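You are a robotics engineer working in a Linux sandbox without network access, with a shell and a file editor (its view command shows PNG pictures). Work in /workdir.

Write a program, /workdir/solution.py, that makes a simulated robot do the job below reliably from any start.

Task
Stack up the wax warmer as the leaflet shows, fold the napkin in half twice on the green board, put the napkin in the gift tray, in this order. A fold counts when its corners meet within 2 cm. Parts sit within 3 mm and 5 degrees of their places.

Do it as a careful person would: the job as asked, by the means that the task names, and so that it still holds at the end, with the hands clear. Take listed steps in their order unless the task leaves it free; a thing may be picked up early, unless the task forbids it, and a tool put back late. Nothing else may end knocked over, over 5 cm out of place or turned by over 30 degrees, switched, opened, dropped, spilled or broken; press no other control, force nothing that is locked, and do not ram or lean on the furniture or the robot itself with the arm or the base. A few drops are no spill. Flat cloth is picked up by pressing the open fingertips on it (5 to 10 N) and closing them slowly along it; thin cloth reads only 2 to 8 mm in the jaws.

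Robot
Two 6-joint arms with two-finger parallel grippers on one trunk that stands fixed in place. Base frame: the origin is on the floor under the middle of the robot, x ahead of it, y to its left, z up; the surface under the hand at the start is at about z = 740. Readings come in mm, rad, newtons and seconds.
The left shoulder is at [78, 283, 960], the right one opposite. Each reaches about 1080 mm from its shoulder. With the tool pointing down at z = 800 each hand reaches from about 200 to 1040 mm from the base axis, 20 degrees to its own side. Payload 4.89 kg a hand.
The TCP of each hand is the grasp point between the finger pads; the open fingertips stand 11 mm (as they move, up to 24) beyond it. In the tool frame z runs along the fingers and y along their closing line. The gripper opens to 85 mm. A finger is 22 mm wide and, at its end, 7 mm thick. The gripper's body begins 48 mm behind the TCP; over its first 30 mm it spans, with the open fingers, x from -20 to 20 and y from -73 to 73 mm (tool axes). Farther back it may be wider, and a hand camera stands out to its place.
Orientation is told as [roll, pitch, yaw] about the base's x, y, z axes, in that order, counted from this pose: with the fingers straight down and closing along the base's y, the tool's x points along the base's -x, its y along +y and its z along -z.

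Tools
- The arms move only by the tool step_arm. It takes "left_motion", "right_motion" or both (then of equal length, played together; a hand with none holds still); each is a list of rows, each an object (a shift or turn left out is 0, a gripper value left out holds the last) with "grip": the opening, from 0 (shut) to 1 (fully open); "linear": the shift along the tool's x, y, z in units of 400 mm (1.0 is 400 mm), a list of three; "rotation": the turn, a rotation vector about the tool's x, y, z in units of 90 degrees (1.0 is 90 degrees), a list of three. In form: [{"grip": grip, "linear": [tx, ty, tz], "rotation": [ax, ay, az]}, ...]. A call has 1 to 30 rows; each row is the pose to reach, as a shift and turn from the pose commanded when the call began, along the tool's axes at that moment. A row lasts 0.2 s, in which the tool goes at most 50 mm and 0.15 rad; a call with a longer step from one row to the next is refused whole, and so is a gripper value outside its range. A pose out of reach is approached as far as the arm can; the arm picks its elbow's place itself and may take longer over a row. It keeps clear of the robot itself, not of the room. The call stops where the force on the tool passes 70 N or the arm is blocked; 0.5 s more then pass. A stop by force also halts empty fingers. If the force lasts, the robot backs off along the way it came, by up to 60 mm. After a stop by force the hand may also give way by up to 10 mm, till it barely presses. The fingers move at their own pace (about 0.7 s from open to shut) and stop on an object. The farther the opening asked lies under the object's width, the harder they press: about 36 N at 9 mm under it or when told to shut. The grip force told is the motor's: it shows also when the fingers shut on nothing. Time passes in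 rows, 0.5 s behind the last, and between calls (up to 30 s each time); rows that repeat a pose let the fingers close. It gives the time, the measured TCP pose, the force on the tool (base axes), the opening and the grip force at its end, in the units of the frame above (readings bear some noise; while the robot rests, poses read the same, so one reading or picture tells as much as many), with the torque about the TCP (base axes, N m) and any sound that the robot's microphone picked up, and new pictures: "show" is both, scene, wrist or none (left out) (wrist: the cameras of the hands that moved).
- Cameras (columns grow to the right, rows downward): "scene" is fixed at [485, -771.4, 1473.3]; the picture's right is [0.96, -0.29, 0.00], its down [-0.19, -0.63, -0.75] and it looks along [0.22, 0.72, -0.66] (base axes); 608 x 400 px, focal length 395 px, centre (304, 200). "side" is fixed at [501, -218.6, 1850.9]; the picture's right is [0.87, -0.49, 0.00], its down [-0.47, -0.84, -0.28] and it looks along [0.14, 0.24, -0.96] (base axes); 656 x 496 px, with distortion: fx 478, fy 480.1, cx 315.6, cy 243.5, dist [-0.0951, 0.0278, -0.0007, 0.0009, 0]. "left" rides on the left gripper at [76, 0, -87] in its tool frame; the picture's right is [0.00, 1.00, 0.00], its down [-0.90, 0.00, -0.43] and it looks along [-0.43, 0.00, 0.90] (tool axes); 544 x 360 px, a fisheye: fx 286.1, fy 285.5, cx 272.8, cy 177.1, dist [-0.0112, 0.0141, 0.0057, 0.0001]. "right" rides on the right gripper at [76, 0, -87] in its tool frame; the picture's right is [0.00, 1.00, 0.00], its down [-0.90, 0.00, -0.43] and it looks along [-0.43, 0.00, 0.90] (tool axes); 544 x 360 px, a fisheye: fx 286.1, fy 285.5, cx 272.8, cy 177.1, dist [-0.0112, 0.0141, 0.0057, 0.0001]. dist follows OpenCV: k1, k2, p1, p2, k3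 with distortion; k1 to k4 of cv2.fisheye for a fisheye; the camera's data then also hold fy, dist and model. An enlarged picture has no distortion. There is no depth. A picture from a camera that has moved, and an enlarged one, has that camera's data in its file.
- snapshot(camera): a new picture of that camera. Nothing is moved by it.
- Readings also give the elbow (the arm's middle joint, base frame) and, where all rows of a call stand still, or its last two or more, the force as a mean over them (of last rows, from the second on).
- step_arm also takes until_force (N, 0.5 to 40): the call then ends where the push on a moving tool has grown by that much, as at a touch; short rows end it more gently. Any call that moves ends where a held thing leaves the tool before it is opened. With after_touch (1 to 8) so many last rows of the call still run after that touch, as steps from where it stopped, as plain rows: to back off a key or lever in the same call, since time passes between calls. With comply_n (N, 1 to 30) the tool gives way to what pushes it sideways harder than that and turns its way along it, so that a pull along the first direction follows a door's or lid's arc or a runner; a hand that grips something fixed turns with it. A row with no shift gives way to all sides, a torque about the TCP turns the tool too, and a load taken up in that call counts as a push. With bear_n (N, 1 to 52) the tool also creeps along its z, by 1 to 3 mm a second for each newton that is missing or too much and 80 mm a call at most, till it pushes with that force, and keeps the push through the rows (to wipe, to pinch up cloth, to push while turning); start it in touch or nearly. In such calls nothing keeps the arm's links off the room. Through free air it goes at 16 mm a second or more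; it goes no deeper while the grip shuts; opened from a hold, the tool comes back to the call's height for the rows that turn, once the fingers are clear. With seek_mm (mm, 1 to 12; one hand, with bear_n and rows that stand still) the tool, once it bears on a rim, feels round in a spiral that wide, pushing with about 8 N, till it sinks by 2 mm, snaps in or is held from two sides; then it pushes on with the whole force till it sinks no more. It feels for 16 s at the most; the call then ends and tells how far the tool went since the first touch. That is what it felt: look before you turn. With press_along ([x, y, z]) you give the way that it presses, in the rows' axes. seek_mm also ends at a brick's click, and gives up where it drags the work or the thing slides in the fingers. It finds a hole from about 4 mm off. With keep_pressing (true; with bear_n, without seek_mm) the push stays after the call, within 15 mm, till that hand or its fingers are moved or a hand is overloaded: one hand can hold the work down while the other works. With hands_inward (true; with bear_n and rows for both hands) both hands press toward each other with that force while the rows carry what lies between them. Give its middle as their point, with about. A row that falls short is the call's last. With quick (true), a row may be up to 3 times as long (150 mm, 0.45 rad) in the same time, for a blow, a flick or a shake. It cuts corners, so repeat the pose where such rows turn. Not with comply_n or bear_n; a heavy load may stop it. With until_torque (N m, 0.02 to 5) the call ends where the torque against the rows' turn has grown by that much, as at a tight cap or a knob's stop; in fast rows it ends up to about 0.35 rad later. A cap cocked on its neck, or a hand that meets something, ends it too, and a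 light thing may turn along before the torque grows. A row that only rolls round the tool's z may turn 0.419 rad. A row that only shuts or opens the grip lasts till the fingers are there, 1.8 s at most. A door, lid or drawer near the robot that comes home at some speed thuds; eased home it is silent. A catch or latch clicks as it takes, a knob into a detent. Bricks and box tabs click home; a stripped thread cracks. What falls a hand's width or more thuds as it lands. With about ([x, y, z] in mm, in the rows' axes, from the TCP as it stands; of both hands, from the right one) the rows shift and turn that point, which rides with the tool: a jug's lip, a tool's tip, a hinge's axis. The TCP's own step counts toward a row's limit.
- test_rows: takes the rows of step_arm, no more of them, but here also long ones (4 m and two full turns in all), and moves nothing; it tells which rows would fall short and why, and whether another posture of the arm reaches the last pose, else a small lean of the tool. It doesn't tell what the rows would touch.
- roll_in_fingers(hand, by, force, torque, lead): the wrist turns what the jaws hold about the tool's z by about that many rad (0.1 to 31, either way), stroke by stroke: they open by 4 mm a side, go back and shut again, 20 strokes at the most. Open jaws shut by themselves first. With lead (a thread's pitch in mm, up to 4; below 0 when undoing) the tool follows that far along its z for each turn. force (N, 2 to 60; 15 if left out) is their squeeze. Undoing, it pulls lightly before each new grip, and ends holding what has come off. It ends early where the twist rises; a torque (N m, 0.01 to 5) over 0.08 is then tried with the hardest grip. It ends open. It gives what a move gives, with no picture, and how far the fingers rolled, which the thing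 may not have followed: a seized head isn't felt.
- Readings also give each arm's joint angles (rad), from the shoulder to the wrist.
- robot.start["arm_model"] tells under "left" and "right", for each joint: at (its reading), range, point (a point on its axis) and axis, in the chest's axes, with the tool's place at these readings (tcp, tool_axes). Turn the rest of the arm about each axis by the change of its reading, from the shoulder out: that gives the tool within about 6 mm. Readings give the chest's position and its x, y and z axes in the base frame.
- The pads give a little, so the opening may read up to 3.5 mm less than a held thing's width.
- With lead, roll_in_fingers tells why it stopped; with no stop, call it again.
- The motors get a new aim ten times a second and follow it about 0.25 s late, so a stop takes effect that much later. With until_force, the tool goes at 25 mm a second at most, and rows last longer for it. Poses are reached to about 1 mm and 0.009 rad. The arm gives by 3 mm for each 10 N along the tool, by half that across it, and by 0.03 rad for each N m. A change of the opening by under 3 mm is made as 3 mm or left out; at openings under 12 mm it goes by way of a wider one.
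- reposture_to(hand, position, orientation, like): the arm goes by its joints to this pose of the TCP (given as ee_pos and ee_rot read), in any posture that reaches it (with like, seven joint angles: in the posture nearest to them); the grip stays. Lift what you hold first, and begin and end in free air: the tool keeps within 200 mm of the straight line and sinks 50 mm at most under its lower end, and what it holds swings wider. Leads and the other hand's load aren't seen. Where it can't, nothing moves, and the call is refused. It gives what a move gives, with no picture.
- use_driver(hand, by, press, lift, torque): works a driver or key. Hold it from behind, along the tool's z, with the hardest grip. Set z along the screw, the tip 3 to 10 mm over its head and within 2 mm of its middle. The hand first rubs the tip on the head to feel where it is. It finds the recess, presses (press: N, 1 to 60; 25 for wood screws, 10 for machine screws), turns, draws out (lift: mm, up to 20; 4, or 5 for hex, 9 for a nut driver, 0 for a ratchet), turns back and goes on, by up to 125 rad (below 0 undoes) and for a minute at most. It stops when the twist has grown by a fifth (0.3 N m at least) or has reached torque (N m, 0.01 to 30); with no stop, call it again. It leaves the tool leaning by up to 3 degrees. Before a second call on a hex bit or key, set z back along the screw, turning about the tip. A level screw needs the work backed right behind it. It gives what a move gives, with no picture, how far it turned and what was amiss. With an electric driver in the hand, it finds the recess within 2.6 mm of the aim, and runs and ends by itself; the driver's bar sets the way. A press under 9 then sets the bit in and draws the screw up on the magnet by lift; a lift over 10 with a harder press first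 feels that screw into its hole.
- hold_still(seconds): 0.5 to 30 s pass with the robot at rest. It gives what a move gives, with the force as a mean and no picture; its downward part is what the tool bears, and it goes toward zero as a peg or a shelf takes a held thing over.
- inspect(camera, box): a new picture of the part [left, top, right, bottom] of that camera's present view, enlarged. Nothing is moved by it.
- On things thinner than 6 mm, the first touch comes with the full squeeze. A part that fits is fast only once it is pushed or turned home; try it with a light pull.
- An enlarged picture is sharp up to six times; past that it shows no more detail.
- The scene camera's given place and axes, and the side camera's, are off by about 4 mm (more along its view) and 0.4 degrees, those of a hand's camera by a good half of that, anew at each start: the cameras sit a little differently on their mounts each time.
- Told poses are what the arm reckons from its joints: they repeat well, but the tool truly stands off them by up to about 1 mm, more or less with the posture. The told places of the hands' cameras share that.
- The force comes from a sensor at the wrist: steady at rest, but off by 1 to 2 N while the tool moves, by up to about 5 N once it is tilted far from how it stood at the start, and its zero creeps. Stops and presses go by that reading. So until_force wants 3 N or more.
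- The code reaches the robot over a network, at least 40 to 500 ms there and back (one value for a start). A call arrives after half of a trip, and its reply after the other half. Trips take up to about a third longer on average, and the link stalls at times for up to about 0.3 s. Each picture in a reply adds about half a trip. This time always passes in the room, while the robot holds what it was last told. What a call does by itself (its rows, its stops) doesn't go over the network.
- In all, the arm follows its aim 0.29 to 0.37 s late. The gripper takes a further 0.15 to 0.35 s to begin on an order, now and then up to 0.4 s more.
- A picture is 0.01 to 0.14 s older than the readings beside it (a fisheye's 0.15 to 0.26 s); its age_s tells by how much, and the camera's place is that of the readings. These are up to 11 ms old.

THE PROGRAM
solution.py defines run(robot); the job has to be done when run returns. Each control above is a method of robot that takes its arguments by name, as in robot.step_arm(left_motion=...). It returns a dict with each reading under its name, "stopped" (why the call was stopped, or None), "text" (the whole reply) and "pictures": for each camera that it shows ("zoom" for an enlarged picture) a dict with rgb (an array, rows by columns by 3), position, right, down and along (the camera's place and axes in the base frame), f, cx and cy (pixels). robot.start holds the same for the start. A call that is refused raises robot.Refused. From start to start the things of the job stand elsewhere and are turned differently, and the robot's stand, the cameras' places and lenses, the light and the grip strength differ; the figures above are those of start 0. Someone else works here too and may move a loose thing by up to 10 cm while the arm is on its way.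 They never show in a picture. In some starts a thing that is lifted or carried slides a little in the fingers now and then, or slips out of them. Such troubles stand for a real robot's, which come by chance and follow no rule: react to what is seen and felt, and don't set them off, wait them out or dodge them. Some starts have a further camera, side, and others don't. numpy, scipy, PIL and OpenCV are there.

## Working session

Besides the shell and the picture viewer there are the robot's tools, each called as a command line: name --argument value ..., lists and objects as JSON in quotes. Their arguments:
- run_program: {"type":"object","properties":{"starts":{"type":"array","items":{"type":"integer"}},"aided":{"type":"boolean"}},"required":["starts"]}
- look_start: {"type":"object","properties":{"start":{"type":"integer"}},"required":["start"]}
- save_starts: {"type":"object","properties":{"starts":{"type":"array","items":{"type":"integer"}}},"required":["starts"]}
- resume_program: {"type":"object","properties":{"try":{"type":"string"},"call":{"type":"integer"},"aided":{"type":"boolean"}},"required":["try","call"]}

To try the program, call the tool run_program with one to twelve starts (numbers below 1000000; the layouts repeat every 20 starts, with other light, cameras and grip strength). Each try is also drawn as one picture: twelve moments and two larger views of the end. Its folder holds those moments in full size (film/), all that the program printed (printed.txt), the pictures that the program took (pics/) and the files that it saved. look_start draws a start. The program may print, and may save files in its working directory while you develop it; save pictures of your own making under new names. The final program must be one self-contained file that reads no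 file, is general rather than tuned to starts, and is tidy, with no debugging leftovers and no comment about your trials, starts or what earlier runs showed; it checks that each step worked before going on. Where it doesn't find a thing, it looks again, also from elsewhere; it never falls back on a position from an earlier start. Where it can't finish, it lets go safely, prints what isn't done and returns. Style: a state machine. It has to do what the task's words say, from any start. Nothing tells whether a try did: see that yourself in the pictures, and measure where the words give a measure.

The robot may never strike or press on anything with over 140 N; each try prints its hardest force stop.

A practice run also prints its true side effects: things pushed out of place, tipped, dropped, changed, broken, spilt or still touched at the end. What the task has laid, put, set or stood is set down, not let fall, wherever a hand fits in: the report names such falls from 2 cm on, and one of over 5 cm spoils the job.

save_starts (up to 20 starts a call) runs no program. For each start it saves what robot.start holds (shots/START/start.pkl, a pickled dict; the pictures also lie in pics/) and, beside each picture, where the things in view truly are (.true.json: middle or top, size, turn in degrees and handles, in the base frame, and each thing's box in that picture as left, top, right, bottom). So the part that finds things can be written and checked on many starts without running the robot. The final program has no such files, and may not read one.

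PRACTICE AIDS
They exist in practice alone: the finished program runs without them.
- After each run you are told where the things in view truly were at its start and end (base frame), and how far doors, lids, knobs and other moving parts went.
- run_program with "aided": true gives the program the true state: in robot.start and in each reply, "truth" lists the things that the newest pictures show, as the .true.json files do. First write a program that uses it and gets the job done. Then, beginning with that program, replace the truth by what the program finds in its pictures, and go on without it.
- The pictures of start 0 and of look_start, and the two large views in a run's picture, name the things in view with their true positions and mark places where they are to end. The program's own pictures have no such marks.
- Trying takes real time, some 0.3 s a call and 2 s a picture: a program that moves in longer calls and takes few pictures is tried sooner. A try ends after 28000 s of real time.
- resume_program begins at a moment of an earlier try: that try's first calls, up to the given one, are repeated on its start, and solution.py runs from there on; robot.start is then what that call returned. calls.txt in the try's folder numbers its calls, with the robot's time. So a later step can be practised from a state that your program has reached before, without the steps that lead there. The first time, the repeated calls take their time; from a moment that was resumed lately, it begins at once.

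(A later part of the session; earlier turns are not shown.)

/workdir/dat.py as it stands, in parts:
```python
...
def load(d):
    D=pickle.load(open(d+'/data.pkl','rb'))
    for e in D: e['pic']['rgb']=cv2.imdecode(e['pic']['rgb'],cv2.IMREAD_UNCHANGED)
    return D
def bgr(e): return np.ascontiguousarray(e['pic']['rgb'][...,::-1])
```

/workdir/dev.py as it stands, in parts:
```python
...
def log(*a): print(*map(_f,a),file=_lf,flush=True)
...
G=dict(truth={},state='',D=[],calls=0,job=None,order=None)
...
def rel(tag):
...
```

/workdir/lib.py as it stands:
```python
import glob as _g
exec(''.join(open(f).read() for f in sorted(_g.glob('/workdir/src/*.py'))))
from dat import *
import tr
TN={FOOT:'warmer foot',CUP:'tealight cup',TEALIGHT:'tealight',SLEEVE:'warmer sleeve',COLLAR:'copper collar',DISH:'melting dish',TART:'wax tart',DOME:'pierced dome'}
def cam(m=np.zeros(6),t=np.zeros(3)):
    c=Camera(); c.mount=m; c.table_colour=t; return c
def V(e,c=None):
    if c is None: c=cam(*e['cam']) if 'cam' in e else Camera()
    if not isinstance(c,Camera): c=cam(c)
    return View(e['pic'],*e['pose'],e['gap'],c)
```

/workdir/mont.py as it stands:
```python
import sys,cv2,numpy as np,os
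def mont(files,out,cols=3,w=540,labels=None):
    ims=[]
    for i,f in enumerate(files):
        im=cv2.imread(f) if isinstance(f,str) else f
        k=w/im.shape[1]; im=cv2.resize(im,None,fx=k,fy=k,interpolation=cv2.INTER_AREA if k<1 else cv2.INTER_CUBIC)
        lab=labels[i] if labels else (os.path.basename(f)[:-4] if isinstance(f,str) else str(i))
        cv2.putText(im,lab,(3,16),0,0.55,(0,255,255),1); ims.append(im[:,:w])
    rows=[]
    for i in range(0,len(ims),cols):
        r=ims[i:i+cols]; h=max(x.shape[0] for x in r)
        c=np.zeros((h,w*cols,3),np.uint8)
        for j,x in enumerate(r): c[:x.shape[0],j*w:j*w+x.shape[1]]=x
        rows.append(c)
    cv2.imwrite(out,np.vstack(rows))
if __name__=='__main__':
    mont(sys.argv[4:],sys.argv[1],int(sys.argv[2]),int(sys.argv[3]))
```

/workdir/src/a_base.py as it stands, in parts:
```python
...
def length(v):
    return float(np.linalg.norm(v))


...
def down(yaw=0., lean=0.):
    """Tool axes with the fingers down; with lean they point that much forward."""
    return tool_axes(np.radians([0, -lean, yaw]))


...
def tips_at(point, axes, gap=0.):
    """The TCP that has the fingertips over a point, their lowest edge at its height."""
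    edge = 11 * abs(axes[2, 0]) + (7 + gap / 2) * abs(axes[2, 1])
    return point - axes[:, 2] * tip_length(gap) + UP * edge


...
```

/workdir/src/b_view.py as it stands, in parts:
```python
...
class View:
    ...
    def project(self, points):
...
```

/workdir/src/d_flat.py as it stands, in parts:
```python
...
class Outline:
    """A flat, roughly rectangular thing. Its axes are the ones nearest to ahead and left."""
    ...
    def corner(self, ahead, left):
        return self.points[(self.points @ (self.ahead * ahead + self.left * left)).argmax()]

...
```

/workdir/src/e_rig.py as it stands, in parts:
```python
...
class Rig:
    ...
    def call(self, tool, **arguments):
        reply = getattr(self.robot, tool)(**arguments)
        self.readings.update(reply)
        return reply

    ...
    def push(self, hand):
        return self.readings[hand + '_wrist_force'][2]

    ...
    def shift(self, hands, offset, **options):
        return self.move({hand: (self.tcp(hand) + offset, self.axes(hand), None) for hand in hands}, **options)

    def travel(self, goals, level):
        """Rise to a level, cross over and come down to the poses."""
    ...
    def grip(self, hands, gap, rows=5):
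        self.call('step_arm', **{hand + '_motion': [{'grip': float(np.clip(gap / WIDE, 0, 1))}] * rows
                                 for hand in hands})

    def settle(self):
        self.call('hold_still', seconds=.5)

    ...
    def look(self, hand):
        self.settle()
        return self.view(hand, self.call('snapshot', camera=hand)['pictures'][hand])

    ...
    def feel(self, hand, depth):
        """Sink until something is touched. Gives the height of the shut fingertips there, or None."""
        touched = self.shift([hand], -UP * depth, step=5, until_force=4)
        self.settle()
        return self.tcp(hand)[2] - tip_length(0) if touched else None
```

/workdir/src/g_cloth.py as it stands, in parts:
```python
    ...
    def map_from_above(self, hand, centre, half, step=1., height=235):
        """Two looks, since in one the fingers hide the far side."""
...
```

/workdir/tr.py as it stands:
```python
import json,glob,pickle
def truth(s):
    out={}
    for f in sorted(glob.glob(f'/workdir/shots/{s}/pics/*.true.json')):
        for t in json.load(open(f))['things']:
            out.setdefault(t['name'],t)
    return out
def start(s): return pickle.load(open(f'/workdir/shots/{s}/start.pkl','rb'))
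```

```bash
cd /workdir && for s in 723 721 722 724 726 727 728 729 730; do echo == $s; grep -E "ON " runs/027_start$s/log.txt | tr '\n' ' ' | sed 's/   ON//g' | cut -c1-600; echo; done; grep -E "^survey|found.*dome.*|^aim|^grasp" runs/027_start726/log.txt | cut -c1-220 | head -50
```

```text
== 723
 tealight cup (0.2,0.1,9.0) (-1.0,0.0,8.0) 0  tealight (0.0,-0.1,13.0) (-1.0,0.0,19.0) 0  sleeve (-0.2,-0.2,14.0) (-1.0,0.0,39.0) 0  collar (-0.1,0.8,77.0) (-1.0,1.0,76.0) 0  dish (0.9,0.9,89.0) (0.0,1.0,89.0) 0  wax tart (1.8,0.9,101.0) (2.0,2.0,99.0) 0  dome (1.0,0.7,102.0) (1.0,1.0,113.0) 0 

== 721
 tealight cup (0.1,-0.2,9.0) (0.0,0.0,8.0) 0  tealight (0.1,-0.4,13.0) (0.0,0.0,19.0) 0  sleeve (-0.5,0.1,14.0) (0.0,1.0,39.0) 0  collar (0.7,0.1,77.0) (1.0,1.0,76.0) 0  dish (0.8,0.9,89.0) (1.0,1.0,89.0) 0  wax tart (1.1,1.2,101.0) (2.0,2.0,99.0) 0  dome (0.0,0.5,102.0) (0.0,1.0,113.0) 0 

== 722
 tealight cup (0.2,-0.2,9.0) (0.0,0.0,8.0) 0  tealight (0.2,-0.2,13.0) (0.0,0.0,19.0) 0  sleeve (0.1,0.4,14.0) (0.0,1.0,39.0) 0  collar (0.3,0.1,77.0) (0.0,1.0,76.0) 0  dish (0.8,0.6,89.0) (0.0,1.0,89.0) 0  wax tart (1.4,0.0,101.0) (1.0,1.0,99.0) 0  dome (0.8,0.7,102.0) (0.0,1.0,113.0) 0 

== 724
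 tealight cup (0.3,0.2,9.0) (0.0,0.0,8.0) 0  tealight (1.4,0.4,13.0) (1.0,1.0,19.0) 0  sleeve (-0.3,0.2,14.0) (0.0,1.0,39.0) 0  collar (-0.9,0.1,77.0) (-1.0,1.0,76.0) 0  dish (-0.8,-0.2,89.0) (-1.0,1.0,89.0) 0  wax tart (-0.8,-0.6,101.0) (0.0,0.0,99.0) 0  dome (0.1,-0.8,102.0) (0.0,0.0,113.0) 0 

== 726
 tealight cup (0.1,0.2,9.0) (0.0,-1.0,8.0) 0  tealight (-0.6,-0.8,13.0) (0.0,-1.0,19.0) 0  sleeve (-0.4,-0.2,14.0) (0.0,0.0,39.0) 0  collar (-0.3,-0.2,77.0) (0.0,0.0,76.0) 0  dish (-0.5,0.0,89.0) (0.0,0.0,89.0) 0  wax tart (-0.1,0.1,101.0) (1.0,1.0,99.0) 0  dome (-0.8,-0.3,102.0) (-1.0,0.0,113.0) 0 

== 727
 tealight cup (0.2,0.2,9.0) (1.0,0.0,8.0) 0  tealight (-0.1,0.4,13.0) (0.0,1.0,19.0) 0  sleeve (-0.6,0.2,14.0) (0.0,0.0,39.0) 0  collar (-0.9,0.2,77.0) (-1.0,0.0,76.0) 0  dish (-1.4,0.2,89.0) (-2.0,0.0,89.0) 0  wax tart (-1.1,-0.8,101.0) (-1.0,-1.0,99.0) 0  dome (-1.5,-0.8,102.0) (-2.0,-1.0,113.0) 0 

== 728
 tealight cup (0.0,0.1,9.0) (0.0,0.0,8.0) 0  tealight (-0.2,0.5,13.0) (0.0,0.0,19.0) 0  sleeve (0.1,-0.1,14.0) (0.0,0.0,39.0) 0  collar (0.8,-0.1,77.0) (1.0,0.0,76.0) 0  dish (0.9,-0.6,89.0) (1.0,-1.0,89.0) 0  wax tart (0.8,0.2,101.0) (2.0,0.0,99.0) 0  dome (1.2,-0.6,102.0) (2.0,-1.0,113.0) 0 

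== 729
 tealight cup (0.3,0.2,9.0) (0.0,0.0,8.0) 0  tealight (0.9,0.0,13.0) (1.0,0.0,19.0) 0  sleeve (-0.1,-0.1,14.0) (0.0,-1.0,39.0) 0  collar (-0.2,0.5,77.0) (0.0,0.0,76.0) 0  dish (-0.6,-0.2,89.0) (0.0,-1.0,89.0) 0  wax tart (-0.4,-0.6,101.0) (0.0,-1.0,99.0) 0  dome (0.1,-0.4,102.0) (0.0,-1.0,113.0) 0 

== 730
 tealight cup (-0.1,0.2,9.0) (-1.0,0.0,8.0) 0  tealight (0.2,-0.1,13.0) (0.0,0.0,19.0) 0  sleeve (-0.4,-0.4,14.0) (0.0,0.0,39.0) 0  collar (-0.7,-0.1,77.0) (-1.0,0.0,76.0) 0  dish (-0.8,-0.2,89.0) (-1.0,0.0,89.0) 0  wax tart (-0.2,-0.4,101.0) (0.0,0.0,99.0) 0  dome (-0.7,-0.8,102.0) (-1.0,-1.0,113.0) 0 

survey tealight cup #0 t68 c42
   found tealight cup [600, 502, 739] 0.49/0.15 tealight [584, 270, 739] 0.74/0.16 sleeve [702, 556, 739] 0.42/0.16 collar [852, 348, 739] 0.37/0.33 dish [606, 420, 739] 0.56/0.22 wax tart [780, 410, 739] 0.77/0.02 dome 
aim tealight cup #0 t94 c60
grasp tealight cup #0 t108 c66
aim tealight #0 t137 c82
grasp tealight #0 t146 c89
survey tealight #0 t154 c93
   found tealight [600, 340, 739] 0.73/0.14 sleeve [702, 556, 739] 0.44/0.16 collar [850, 348, 739] 0.37/0.24 dish [606, 420, 739] 0.54/0.24 wax tart [780, 410, 739] 0.78/0.02 dome [832, 536, 739] 0.61/0.27
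aim tealight #1 t180 c112
grasp tealight #1 t195 c118
aim sleeve #0 t222 c134
grasp sleeve #0 t231 c141
aim collar #0 t263 c157
grasp collar #0 t272 c164
survey collar #0 t279 c168
   found collar [852, 348, 739] 0.38/0.15 dish [606, 420, 739] 0.50/0.24 wax tart [780, 410, 739] 0.76/0.02 dome [832, 536, 739] 0.62/0.33
aim collar #1 t304 c187
grasp collar #1 t318 c193
survey collar #1 t325 c197
   found collar [852, 348, 739] 0.37/0.15 dish [606, 422, 739] 0.56/0.23 wax tart [778, 410, 739] 0.76/0.02 dome [832, 536, 739] 0.63/0.15
aim collar #2 t352 c216
grasp collar #2 t364 c222
survey collar #2 t371 c226
   found collar [848, 346, 739] 0.36/0.12 dish [606, 420, 739] 0.48/0.20 wax tart [778, 410, 739] 0.71/0.02 dome [832, 536, 739] 0.57/0.38
aim collar #3 t398 c245
grasp collar #3 t410 c251
aim dish #0 t439 c267
grasp dish #0 t448 c274
aim wax tart #0 t476 c290
grasp wax tart #0 t483 c296
aim dome #0 t511 c312
   found dome [828, 540, 739] 0.26/0.16
grasp dome #0 t519 c318
```

```bash
cd /workdir && grep -A3 -E "^aim collar|^grasp collar" runs/027_start726/log.txt | grep -vE "^--|survey|found.*dome" | cut -c1-160; echo; grep -B4 -E "^survey" runs/027_start728/log.txt | cut -c1-160; for s in 721 722 723 724 727 729 730; do grep -A2 -E "^aim collar" runs/027_start$s/log.txt | tail -2| tr '\n' ' '| cut -c1-160; done; cat dat.py
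```

```text
aim collar #0 t263 c157
   found collar [844, 356, 739] 0.18/0.17
   fit collar 5 0 (848.6,350.7,739.5) d (4.6,-5.3,0.0) q 0.51 err (-1.4,1.7,0.0) 0
grasp collar #0 t272 c164
   fit collar 5 0.00 (852.4,348.8,739.5) d (3.8,-1.9,0.0) q 0.78 err (2.4,-0.2,0.0) 0
   found sleeve [710, 305, 753] 0.45/0.13
aim collar #1 t304 c187
   found collar [844, 356, 739] 0.19/0.15
   fit collar 5 0 (848.8,350.7,739.5) d (4.8,-5.3,0.0) q 0.50 err (-1.2,1.7,0.0) 0
grasp collar #1 t318 c193
   fit collar 5 0.00 (852.5,348.8,739.5) d (3.7,-1.9,0.0) q 0.77 err (2.5,-0.2,0.0) 0
   found sleeve [708, 305, 753] 0.37/0.13
aim collar #2 t352 c216
   found collar [844, 356, 739] 0.20/0.15
   fit collar 5 0 (848.6,350.4,739.5) d (4.6,-5.6,0.0) q 0.49 err (-1.4,1.4,0.0) 0
grasp collar #2 t364 c222
   fit collar 5 0.00 (852.4,348.9,739.5) d (3.8,-1.6,0.0) q 0.77 err (2.4,-0.1,0.0) 0
   found sleeve [710, 307, 753] 0.51/0.09
aim collar #3 t398 c245
   found collar [852, 352, 739] 0.17/0.13
   fit collar 5 0 (852.2,349.6,739.5) d (0.2,-2.4,0.0) q 0.72 err (2.2,0.6,0.0) 0
grasp collar #3 t410 c251
   fit collar 5 0.00 (852.5,349.0,739.5) d (0.4,-0.6,0.0) q 0.78 err (2.5,0.0,0.0) 0
carry collar #0 t421 c256
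align collar #0 t425 c257

   fit foot 9 9 (684.6,348.4,736.6) d (2.0,1.4,-3.0) q 0.86 err (-0.4,-1.6,-3.4) 0
   fit foot 9 9 (686.2,347.8,736.9) d (3.6,0.8,-2.7) q 0.79 err (1.2,-2.2,-3.1) 0
   fit foot 9 9 (684.8,347.3,736.6) d (2.2,0.3,-3.0) q 0.80 err (-0.2,-2.7,-3.4) 0
   mount (0.6,0.3,-2.6) (-0.1,-0.2,-0.0) (685.5,348.3,739.6) 0.67
survey tealight cup #0 t63 c42
--
   found tealight [916, 486, 739] 0.50/0.07
   fit tealight 5 0 (918.0,485.8,739.6) d (2.0,-0.2,0.0) q 0.71 err (0.0,-2.2,-0.4) 0
grasp tealight #0 t136 c89
   fit tealight 5 0.00 (923.2,488.4,739.6) d (5.2,2.7,0.0) q 0.10 err (36.2,44.4,-0.4) 0
survey tealight #0 t143 c93
--
   found collar [800, 364, 739] 0.20/0.14
   fit collar 5 0 (806.0,359.2,739.6) d (6.0,-4.8,0.0) q 0.48 err (-3.0,0.2,0.1) 0
grasp collar #0 t259 c164
   fit collar 5 0.00 (809.2,356.7,739.6) d (3.2,-2.6,0.0) q 0.80 err (0.2,-2.3,0.1) 0
survey collar #0 t267 c168
--
   found collar [800, 364, 739] 0.19/0.14
   fit collar 5 0 (806.0,359.5,739.6) d (6.0,-4.5,0.0) q 0.46 err (-3.0,0.5,0.1) 0
grasp collar #1 t302 c193
   fit collar 5 0.00 (809.1,356.5,739.6) d (3.2,-2.9,0.0) q 0.78 err (0.1,-2.5,0.1) 0
survey collar #1 t309 c197
   found collar [886, 344, 739] 0.15/0.14    fit collar 5 0 (891.6,339.4,739.9) d (5.6,-4.6,0.0) q 0.50 err (-2.4,-0.6,0.4) 0 
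   found collar [898, 224, 739] 0.15/0.13    fit collar 5 0 (895.4,223.4,739.7) d (-2.6,-0.6,0.0) q 0.73 err (-0.6,1.4,0.2) 0 
   found collar [668, 352, 739] 0.16/0.14    fit collar 5 0 (673.5,357.6,739.7) d (5.5,5.6,0.0) q 0.50 err (-4.5,-1.4,0.2) 0 
   found collar [766, 316, 739] 0.17/0.17    fit collar 5 0 (770.3,311.0,739.7) d (4.3,-5.0,0.0) q 0.52 err (-0.7,3.0,0.2) 0 
   found collar [736, 484, 740] 0.21/0.14    fit collar 5 0 (741.5,480.6,740.2) d (5.5,-3.4,0.0) q 0.50 err (-4.5,-0.4,0.7) 0 
   found collar [882, 326, 739] 0.18/0.15    fit collar 5 0 (879.5,326.9,739.9) d (-2.5,0.9,0.0) q 0.71 err (0.5,0.9,0.4) 0 
   found collar [684, 352, 739] 0.18/0.15    fit collar 5 0 (684.0,357.4,739.7) d (0.0,5.4,0.0) q 0.71 err (1.0,0.4,0.2) 0 
import pickle,cv2,numpy as np,glob
from mont import mont
def load(d):
    D=pickle.load(open(d+'/data.pkl','rb'))
    for e in D: e['pic']['rgb']=cv2.imdecode(e['pic']['rgb'],cv2.IMREAD_UNCHANGED)
    return D
def bgr(e): return np.ascontiguousarray(e['pic']['rgb'][...,::-1])
```

```bash
cd /workdir && cat > t15.py <<'E'
from lib import *
ims=[]
for s in (725,726,721):
    D=load('runs/027_start%d'%s)
    es=[e for e in D if e['tag']=='aim collar'][:2]+[e for e in D if e['tag']=='grasp collar'][:1]
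    for e in es:
        v=V(e); t=np.array(e['truth']['copper collar']['centre'],float)-UP*9.5
        im=bgr(e); c=v.project(t+UP*10); r=v.focal[0]*50/length(t-v.eye)
        k=400/(2*r); M=np.array([[k,0,200-k*c[0]],[0,k,200-k*c[1]]]); im=cv2.warpAffine(im,M,(400,400),flags=cv2.INTER_CUBIC)
        for rad,h in COLLAR.rims+COLLAR.skirts:
            for p in v.project(t+SPOKES[::6]*rad+UP*h): cv2.circle(im,tuple((M@np.r_[p,1]).astype(int).tolist()),1,(0,255,0),-1)
        ims.append(im)
cv2.imwrite('view/a.png',np.vstack([np.hstack(ims[i:i+3]) for i in (0,3,6)]))
E
python3 t15.py
```

```text
(no output)
```

View /workdir/view/a.png

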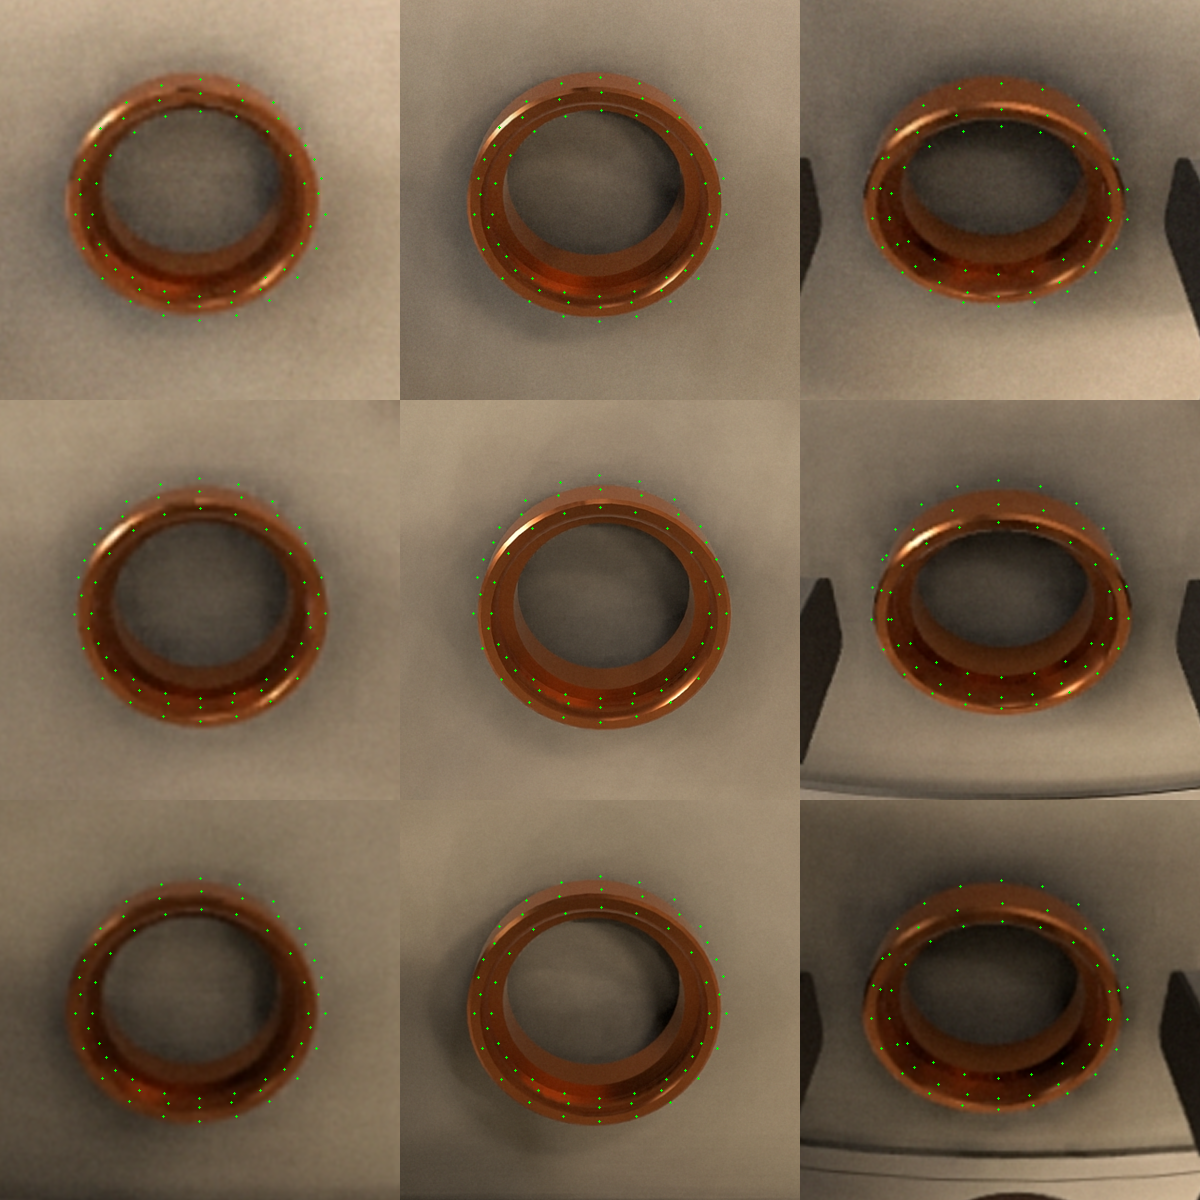

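```bash
cd /workdir && for d in $(ls -d runs/* | sort -V); do if grep -qE "TILT|REL" $d/log.txt 2>/dev/null; then echo -n "${d##*/} "; grep -hE "TILT|F1|REL" $d/log.txt | tr '\n' ' ' | sed 's/REL //g; s/, /,/g' | cut -c1-200; echo; fi; done | tail -60
```

```text
022_start446 F1 [-4.  2.] [1. 3.] hang [(-8,13),(10,-8),(0,-10)] max 27 F2 [(-12,4),(6,-6),(0,-3)] max 20 hang3 [(4,19),(-6,-29),(-17,-20)] max 49 F3 [(-8,19),(12,-4),(-1,-34)] max 53 

022_start450 F1 [-4.  2.] [0. 3.] hang [(-3,1),(6,-13),(2,-20)] max 21 F2 [(-9,8),(16,-1),(7,-1)] max 26 hang3 [(-3,-6),(15,8),(6,-4)] max 22 F3 [(-8,-1),(30,-24),(21,-49)] max 56 

022_start469 F1 [-4.  4.] [-2.  3.] hang [(-9,3),(9,-19),(0,-23)] max 28 F2 [(-11,2),(7,-5),(-5,-9)] max 19 hang3 [(-2,9),(-11,-37),(-28,-35)] max 51 F3 [(-10,2),(25,127),(-3,111)] max 129 

022_start473 F1 [-7.  3.] [0. 2.] hang [(7,1),(15,-35),(21,-32)] max 38 F2 [(-2,2),(6,-29),(13,-25)] max 32 hang3 [(-28,19),(-10,-23),(-17,21)] max 45 F3 [(-124,-108),(-32,15),(-90,-92)] max 164 

023_start481 TILT [[80,80,72,36,0],[80,72,61,36,0]] F1 [3. 3.] [6. 4.] hang [(-1,0),(9,-26),(2,-22)] max 27 TILT [[40,40,36,18,0],[0,0,0,0,0]] F2 [(-1,-1),(5,-12),(6,-53)] max 53 pinch3 [(-2,-4),(6,-13),(7,-49)] m

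023_start482 TILT [[63,54,46,36,0],[80,73,62,36,0]] F1 [-6.  4.] [-3.  2.] hang [(-5,2),(8,-19),(3,-16)] max 24 TILT [[40,40,36,18,0],[0,0,0,0,0]] F2 [(-10,7),(4,-4),(3,-6)] max 18 pinch3 [(-10,6),(5,-2),(3,-5)] m

023_start505 TILT [[80,77,66,36,0],[80,80,72,36,0]] F1 [-7.  4.] [-2.  2.] hang [(-20,33),(8,-17),(-10,-18)] max 57 TILT [[30,30,27,13,0],[30,30,27,13,0]] F2 [(-13,39),(3,0),(-2,3)] max 42 pinch3 [(-15,39),(2,-1),

023_start507 TILT [[63,54,46,36,0],[80,73,62,36,0]] F1 [-6.  5.] [-2.  2.] hang [(-12,2),(9,-13),(6,-18)] max 26 TILT [[30,30,27,13,0],[30,30,27,13,0]] F2 [(-14,9),(6,-7),(2,-6)] max 25 pinch3 [(-14,9),(6,-6),(3,-

023_start526 TILT [[80,80,70,36,0],[80,80,68,36,0]] F1 [-7.  1.] [4. 1.] hang [(-1,1),(13,-14),(11,-14)] max 20 TILT [[30,30,27,13,0],[-20,-20,-20,-20,-20]] F2 [(-8,2),(11,-29),(-2,-29)] max 36 pinch3 [(-8,2),(11,

023_start530 TILT [[80,80,72,36,0],[80,80,72,36,0]] F1 [4. 3.] [8. 3.] hang [(17,-2),(-11,-18),(9,-21)] max 32 TILT [[30,30,27,13,0],[-20,-20,-20,-20,-20]] F2 [(24,1),(-18,5),(-6,-7)] max 42 pinch3 [(19,5),(-18,1)

023_start549 TILT [[60,60,54,27,0],[60,57,48,27,0]] F1 [-8.  2.] [1. 1.] hang [(-9,8),(9,-13),(0,-15)] max 27 TILT [[40,40,36,18,0],[0,0,0,0,0]] F2 [(-10,6),(8,-7),(1,-7)] max 22 pinch3 [(-10,6),(8,-7),(4,-8)] max

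023_start553 TILT [[60,60,51,27,0],[60,60,54,27,0]] F1 [-9.  3.] [-2.  2.] hang [(-6,8),(10,-8),(-6,-27)] max 35 TILT [[40,40,36,18,0],[0,0,0,0,0]] F2 [(-14,7),(2,-6),(-2,-4)] max 20 pinch3 [(-13,8),(2,-6),(3,-6)]

024_start561 TILT 30 F1 [-4.  2.] [0. 3.] hang [(-7,8),(8,-5),(1,-8)] max 19 TILT x short 0 F2 [(-7,1),(5,26),(0,17)] max 27 pinch3 [(-7,0),(6,26),(1,17)] max 29 drag [(-7,1),(6,26),(1,18)] max 28 drag [(-8,0),(6,

024_start562 TILT 30 F1 [-4.  3.] [1. 3.] hang [(-13,3),(-4,-24),(-5,-28)] max 32 TILT x short 0 F2 [(-18,-5),(-9,0),(-8,-2)] max 18 pinch3 [(-18,-5),(-9,0),(-8,-2)] max 18 drag [(-18,-5),(-9,0),(-8,-2)] max 18 dr

024_start585 TILT 30 F1 [-4.  3.] [1. 4.] hang [(-10,2),(0,-23),(0,-24)] max 27 TILT x short 0 F2 [(-9,0),(0,20),(-1,16)] max 21 pinch3 [(-9,-1),(0,20),(-1,15)] max 22 drag [(-9,0),(0,21),(-1,16)] max 22 drag [(-9

024_start587 TILT 30 F1 [-6.  3.] [1. 2.] hang [(-7,2),(-25,-22),(-27,-38)] max 46 TILT x short 20 F2 [(-10,1),(-20,-1),(-33,-24)] max 40 pinch3 [(-13,-2),(-20,0),(-33,-21)] max 39 drag [(-14,-5),(-22,3),(-33,-16)

024_start606 TILT 30 F1 [-4.  3.] [0. 4.] hang [(-9,8),(8,-18),(-1,-15)] max 31 TILT x short 0 F2 [(-13,0),(7,-13),(-1,-22)] max 25 pinch3 [(-13,0),(7,-13),(-1,-22)] max 25 drag [(-13,0),(7,-13),(-1,-22)] max 25 d

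024_start610 TILT 30 F1 [-4.  3.] [0. 4.] hang [(-9,5),(9,-13),(4,-16)] max 25 TILT x short 0 F2 [(-7,1),(6,-14),(-1,-24)] max 25 pinch3 [(-7,1),(6,-14),(-1,-24)] max 25 drag [(-7,1),(6,-14),(-1,-24)] max 25 drag 

024_start629 TILT 30 F1 [-3.  2.] [0. 4.] hang [(-8,1),(6,-17),(0,-19)] max 22 TILT x short 0 F2 [(-6,1),(7,24),(0,14)] max 26 pinch3 [(-6,1),(7,24),(0,13)] max 26 drag [(-7,1),(7,24),(1,18)] max 26 drag [(-9,0),(

024_start638 TILT 25 F1 [-5.  3.] [0. 4.] hang [(-4,7),(11,-6),(2,-3)] max 19 TILT x short 0 F2 [(-13,3),(10,7),(5,-21)] max 30 pinch3 [(-13,3),(10,7),(5,-21)] max 30 drag [(-13,3),(10,7),(5,-21)] max 30 drag [(-1

025_start641 TILT 30 F1 [-4.  4.] [-4.  3.] hang [(-11,5),(9,-9),(-2,-13)] max 24 TILT x short 0 F2 [(-12,-2),(6,-4),(-2,-18)] max 18 pinch3 [(-11,-2),(7,-5),(-2,-18)] max 18 drag [(-12,-1),(7,-5),(-2,-17)] max 19

025_start642 TILT 30 F1 [-5.  3.] [-1.  3.] hang [(-10,11),(8,-10),(-1,-15)] max 27 TILT x short 0 F2 [(-9,0),(6,-5),(0,-13)] max 15 pinch3 [(-9,-2),(7,-5),(0,-13)] max 16 drag [(-9,-2),(7,-5),(0,-13)] max 16 drag

025_start665 TILT 30 F1 [-3.  3.] [0. 4.] hang [(2,2),(12,-19),(8,-19)] max 23 TILT x short 34 

025_start667 TILT 30 F1 [-4.  4.] [1. 3.] hang [(-5,3),(10,-11),(2,-19)] max 23 TILT x short 112 F2 [(-9,0),(7,-3),(0,-9)] max 16 pinch3 [(-10,-2),(7,-4),(0,-10)] max 17 drag [(-9,-4),(8,-2),(2,-9)] max 17 drag [(

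025_start686 TILT 30 F1 [-4.  3.] [0. 4.] hang [(-6,2),(10,-21),(2,-28)] max 31 TILT x short 0 F2 [(-7,0),(11,-3),(1,-14)] max 18 pinch3 [(-10,-3),(11,-3),(1,-14)] max 21 drag [(-10,-3),(11,-3),(1,-14)] max 21 dra

025_start690 TILT 30 F1 [-8.  3.] [0. 3.] hang [(-15,22),(8,-4),(-7,-2)] max 34 TILT x short 0 F2 [(-12,-2),(6,-3),(-8,-20)] max 22 pinch3 [(-12,-2),(6,-3),(-8,-20)] max 22 drag [(-12,-1),(6,-2),(-7,-16)] max 19 d

025_start709 TILT 30 F1 [-4.  3.] [0. 3.] hang [(-6,8),(10,-6),(1,-7)] max 21 TILT x short 0 F2 [(-11,1),(15,-5),(2,-17)] max 26 pinch3 [(-11,1),(15,-5),(2,-17)] max 26 

025_start718 TILT 25 F1 [-10.   3.] [-4.  1.] hang [(-12,0),(12,-30),(8,-31)] max 38 TILT x short 106 

026_start740 F1 (-4,3) (-1,3) see (-11,-2) (7,-5) (-1,-14) max 18 che (-12,-2) (7,-5) (0,-7) max 19 

026_start745 F1 (-5,4) (0,3) see (-7,2) (11,-2) (2,-10) max 18 che (-14,-7) (9,-2) (-1,-9) max 24 
```

```bash
cd /workdir && grep -n "def \|^#" cloth.py v0.py | head -60; ls runs | awk -F_ '{print $1}' | uniq -c | tr '\n' ' '; for r in 003 004 005 006 007 008 009 010 011 012 013 014 015 016 017 018 019 020 021; do d=$(ls -d runs/${r}_* | head -1); echo "$d: $(grep -hE 'F1|F2|REL|corners' $d/log.txt $d/printed.txt 2>/dev/null | head -3 | tr '\n' ' ' | cut -c1-150)"; done
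```

```text
cloth.py:2:def thing(g,name):
cloth.py:6:def ends(g,H): return {h:g.pose(h) for h in H}
cloth.py:7:def press(g,hands,F):
cloth.py:16:def pinch(g,G,Rs,op=40,F=7,z=ZB,shift=None,end=0,**kw):
cloth.py:26:def tension(g,a,b,most=10):
cloth.py:35:def layway(S,Rs,dv,Hh,L,A,zb=ZB,zend=7,n=24):
cloth.py:43:def worst(W): return max(stretch(h,*w[:2]) for h in W for w in W[h])
cloth.py:44:def lay(g,W):
cloth.py:48:def release(g,hands,op=34):
cloth.py:54:def look(g,h,tag):
cloth.py:57:def rel(g,tag,ex,order):
cloth.py:62:def scan(g,h,p,ex,yaw):
cloth.py:67:        def line(o,d,s,side): 
cloth.py:76:def fold1(g,B,P):
cloth.py:92:def fold2(g,B,P,order):
cloth.py:114:def carry(g,B,P,order,q,ex,ey,yaw):
v0.py:7:    def __init__(s,pic,pose,gap,mount=np.zeros(6)):
v0.py:11:    def remount(s,m):
v0.py:14:    def project(s,P):
v0.py:19:    def grad(s,sig):
v0.py:24:    def across(s,uv,n,sig):
v0.py:29:def ringscore(v,P,T,sig,k=.004):
      1 002       1 003       1 004       1 005       3 006       4 007       4 008       3 009       3 010       1 011       1 012       1 013       4 014       2 015       6 016       4 017       6 018       1 019       1 020       4 021       8 022       8 023       8 024       8 025       4 026      10 027 runs/003_start0: 
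runs/004_start0: 
runs/005_start0: 
runs/006_start2: 
runs/007_start2: 
runs/008_start2: 
runs/009_start2: 
runs/010_start2: 
runs/011_start2: 
runs/012_start2: 
runs/013_start2: 
runs/014_start10: 
runs/015_start12: 
runs/016_start101: 
runs/017_start201: F1 [-2.  3.] [-5.  2.] REL hang [(-17, 7), (-2, -6), (-46, -31)] max 56 REL F2 [(-37, 22), (-3, -20), (-79, -17)] max 81 
runs/018_start241: F1 [-2.  4.] [-3.  3.] REL hang [(-45, 20), (-6, -15), (-64, -41)] max 75 REL F2 [(-33, 15), (0, -18), (-93, -39)] max 100 
runs/019_start241: 
runs/020_start241: F1 [-2.  4.] [-3.  3.] REL hang [(-36, 20), (-8, -16), (-56, -28)] max 62 
runs/021_start321: F1 [-12.   4.] [-9.  3.] REL hang [(-10, 5), (6, -20), (-2, -19)] max 29 REL F2 [(-17, 12), (4, -5), (-5, 0)] max 27 
```

```bash
cd /workdir && python3 - <<'E'
from lib import *
D=load('runs/026_start745')
for e in D:
    if 'napkin' in e['tag'] or 'tray' in e['tag']: print(e['tag'],e['hand'],e['truth'].get('napkin',{}).get('own_corners'))
print(D[-1]['truth']['napkin'])
es=[e for e in D if e['tag']=='see_napkin'][-4:]+[e for e in D if e['tag']=='check_tray']
cv2.imwrite('view/a.png',np.vstack([np.hstack([bgr(e) for e in es[i:i+2]]) for i in (0,2,4)]))
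E
ls runs/026_start745; cat runs/026_start745/calls.txt | tail -5 | cut -c1-200
```

```text
find_tray right [[488.0, 18.0, 745.0], [481.0, -263.0, 745.0], [764.0, -275.0, 745.0], [771.0, 6.0, 745.0]]
find_tray right [[488.0, 18.0, 745.0], [481.0, -263.0, 745.0], [764.0, -275.0, 745.0], [771.0, 6.0, 745.0]]
see_napkin left [[488.0, 18.0, 745.0], [481.0, -263.0, 745.0], [764.0, -275.0, 745.0], [771.0, 6.0, 745.0]]
see_napkin left [[488.0, 18.0, 745.0], [481.0, -263.0, 745.0], [764.0, -275.0, 745.0], [771.0, 6.0, 745.0]]
see_napkin left [[504.0, 14.0, 745.0], [505.0, -267.0, 746.0], [505.0, -270.0, 746.0], [509.0, 10.0, 745.0]]
see_napkin left [[504.0, 14.0, 745.0], [505.0, -267.0, 746.0], [505.0, -270.0, 746.0], [509.0, 10.0, 745.0]]
see_napkin left [[541.0, -94.0, 745.0], [550.0, -106.0, 745.0], [559.0, -98.0, 745.0], [548.0, -96.0, 745.0]]
see_napkin left [[541.0, -94.0, 745.0], [550.0, -106.0, 745.0], [559.0, -98.0, 745.0], [548.0, -96.0, 745.0]]
to_tray right [[541.0, -94.0, 745.0], [550.0, -106.0, 745.0], [559.0, -98.0, 745.0], [548.0, -96.0, 745.0]]
to_tray right [[541.0, -94.0, 745.0], [550.0, -106.0, 745.0], [559.0, -98.0, 745.0], [548.0, -96.0, 745.0]]
check_tray right [[538.0, -346.0, 746.0], [551.0, -348.0, 746.0], [561.0, -341.0, 746.0], [552.0, -339.0, 746.0]]
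check_tray right [[538.0, -346.0, 746.0], [551.0, -348.0, 746.0], [561.0, -341.0, 746.0], [552.0, -339.0, 746.0]]
{'name': 'napkin', 'centre': [609.0, -418.0, 749.0], 'corners': [[691.0, -363.0, 746.0], [538.0, -346.0, 746.0], [532.0, -477.0, 753.0], [658.0, -488.0, 765.0]], 'top_z': 771.0, 'own_corners': [[538.0, -346.0, 746.0], [551.0, -348.0, 746.0], [561.0, -341.0, 746.0], [552.0, -339.0, 746.0]], 'lies_open': 0.28}
calls.txt
data.pkl
film
film.png
log.txt
pics
printed.txt
solution.py
state106.pkl
state56.pkl
state79.pkl
139 275.1 s hold_still
140 275.4 s snapshot
141 276.8 s step_arm
142 277.9 s step_arm
143 279.8 s step_arm
```

View /workdir/view/a.png

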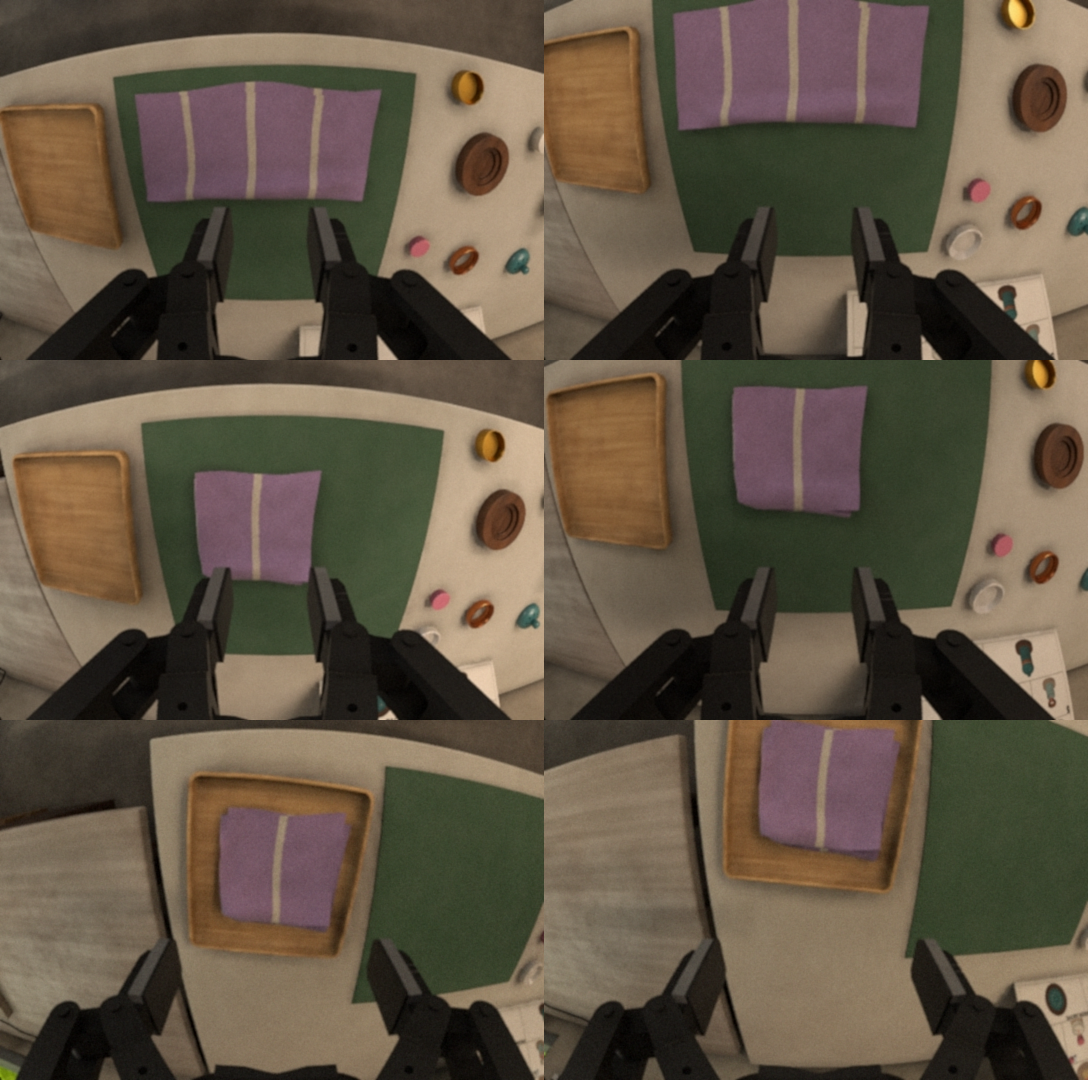

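```bash
cd /workdir && head -3 runs/026_start745/calls.txt; ls runs/026_start740/*.pkl; cat >> dev.py <<'E'

def resume(path,first='see_napkin'):
    S=pickle.load(open(path,'rb')); _init=Job.__init__
    def init(s,robot):
        _init(s,robot); s.__dict__.update(S['job']); s.stack=dict.fromkeys(STACK,np.zeros(3))
        s.tray=Outline(S['tray']); G['order']=S['order']; G['calls']=1000
        for h,c in S['cams'].items(): s.rig.cameras[h].__dict__.update(c)
    Job.__init__=init
    def find_foot(s): return getattr(s,first)
    Job.find_foot=find_foot
E
cat > exp1.py <<'E'
def peek(s,tag):
    s.rig.call('snapshot',camera='scene'); rel(tag)
def sweep(s,hand,start,inward,run,yaw):
    rig=s.rig; axes=down(yaw)
    rig.travel({hand:(tips_at(start+UP*10,axes),axes,0)},s.table+70)
    rig.settle(); idle=rig.push(hand)
    rig.feel(hand,16); f=rig.push(hand)-idle; z=rig.tcp(hand)[2]-24
    rig.shift([hand],UP*(f*.3+.1),dwell=1); log('touch',z-s.table,f,rig.push(hand)-idle)
    rig.shift([hand],inward*run,step=4,dwell=2); log('pushed',rig.readings[hand+'_wrist_force'])
    peek(s,'held')
    s.V.append(rig.look(hand))
    rig.shift([hand],-inward*4,step=4); rig.shift([hand],UP*25,step=10)
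    peek(s,'free')
def to_tray(s):
    n=s.shape; c=at(n.corner(-1,1),s.table+4); s.V=[]
    s.rig.travel({'left':(c+UP*150,down(),0)},s.safe_level); s.rig.grip(['left'],0)
    sweep(s,'left',c-n.left*28-n.ahead*(11+6),n.ahead,6+22,n.yaw)
    sweep(s,'left',c+n.ahead*(22+22)+n.left*(7+10),-n.left,10+18,n.yaw)
    s.rig.grip(['left'],WIDE)
    s.map_from_above('left',at(s.napkin,s.board[2]+2),260); rel('end')
    return None
Job.to_tray=to_tray
E
cat > solution.py <<'E'
import glob
exec(''.join(open(f).read() for f in sorted(glob.glob('/workdir/src/*.py'))))
exec(open('/workdir/dev.py').read())
exec(open('/workdir/exp1.py').read())
resume('/workdir/runs/026_start745/state106.pkl')
E
```

```text
1 2.2 s step_arm
2 4.0 s step_arm
3 5.3 s hold_still
runs/026_start740/data.pkl
runs/026_start740/state106.pkl
runs/026_start740/state56.pkl
runs/026_start740/state78.pkl
```

resume_program --try "026_start745" --call 106 --aided true

```text
start 745: the program ran to its end; ended at 282 s after 48 calls; force stops 0; side effects: none; picture: runs/028_start745/film.png
truly, at the start (base frame, mm): warmer foot middle [593.0, 191.0, 750.0], turned -23.0 degrees; tealight cup middle [488.0, 136.0, 749.0], turned 76.0 degrees; tealight middle [547.0, 314.0, 756.0], turned 45.0 degrees; warmer sleeve middle [652.0, 431.0, 775.0], turned 28.0 degrees; copper collar middle [773.0, 224.0, 749.0], turned -44.0 degrees; melting dish middle [819.0, 115.0, 750.0], turned -3.0 degrees; wax tart middle [730.0, 115.0, 748.0], turned -89.0 degrees; pierced dome middle [810.0, 401.0, 760.0], turned -162.0 degrees; napkin middle [630.0, -131.0, 744.0], its own corners [[488.0, 18.0, 745.0], [481.0, -263.0, 745.0], [764.0, -275.0, 745.0], [771.0, 6.0, 745.0]], 100% lying open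; green board top [660.0, -120.0, 744.0], turned -90.0 degrees; gift tray top [609.0, -428.0, 745.0], turned -96.0 degrees; gift tray middle [609.0, -428.0, 751.0], turned -96.0 degrees; wax tablet middle [655.0, 620.0, 789.0], turned -82.0 degrees; folded class t-shirt middle [702.0, 627.0, 771.0], turned -89.0 degrees; folded class t-shirt middle [694.0, 619.0, 750.0], turned -91.0 degrees
truly, at the end (base frame, mm): warmer foot middle [593.0, 191.0, 750.0], turned -23.0 degrees; tealight cup middle [488.0, 136.0, 749.0], turned 76.0 degrees; tealight middle [547.0, 314.0, 756.0], turned 45.0 degrees; warmer sleeve middle [652.0, 431.0, 775.0], turned 28.0 degrees; copper collar middle [773.0, 224.0, 749.0], turned -44.0 degrees; melting dish middle [819.0, 115.0, 750.0], turned -3.0 degrees; wax tart middle [730.0, 115.0, 748.0], turned -89.0 degrees; pierced dome middle [810.0, 401.0, 760.0], turned -162.0 degrees; napkin middle [619.0, -178.0, 748.0], its own corners [[545.0, -106.0, 745.0], [556.0, -115.0, 745.0], [564.0, -109.0, 745.0], [553.0, -108.0, 745.0]], 27% lying open; green board top [660.0, -120.0, 744.0], turned -90.0 degrees; gift tray top [609.0, -428.0, 745.0], turned -96.0 degrees; gift tray middle [609.0, -428.0, 751.0], turned -96.0 degrees; wax tablet middle [655.0, 620.0, 789.0], turned -82.0 degrees; folded class t-shirt middle [702.0, 627.0, 771.0], turned -89.0 degrees; folded class t-shirt middle [694.0, 619.0, 750.0], turned -91.0 degrees
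Done: stack the wax warmer
Done: fold the napkin twice
NOT DONE: put the napkin in the gift tray
```

```bash
cd /workdir && cat runs/028_start745/log.txt | cut -c1-160; python3 - <<'E'
from lib import *
D=load('runs/028_start745')
es=D[-4:]
cv2.imwrite('view/a.png',np.vstack([np.hstack([bgr(e) for e in es[i:i+2]]) for i in (0,2)]))
E
```

```text
see_napkin #0 t215 c1000
   outline napkin (612.8,-168.9,746.0) (151.7,145.9) -1.82
REL see (-7,2) (11,-2) (2,-10) max 18
touch 4.10 0.10 0.20
pushed [-0.3, -0.2, 0.1]
REL held (-2,2) (2,-2) (-2,-11) max 13
REL free (-8,2) (10,-2) (2,-11) max 18
touch 4.10 -0.10 -0.10
pushed [0.0, 0.3, 0.3]
REL held (-9,1) (10,-2) (1,-6) max 19
REL free (-8,2) (11,-1) (3,-7) max 19
REL end (-8,2) (11,-1) (3,-7) max 19
END ['stack the wax warmer', 'fold the napkin twice'] 281.60 cpu 1.21
```

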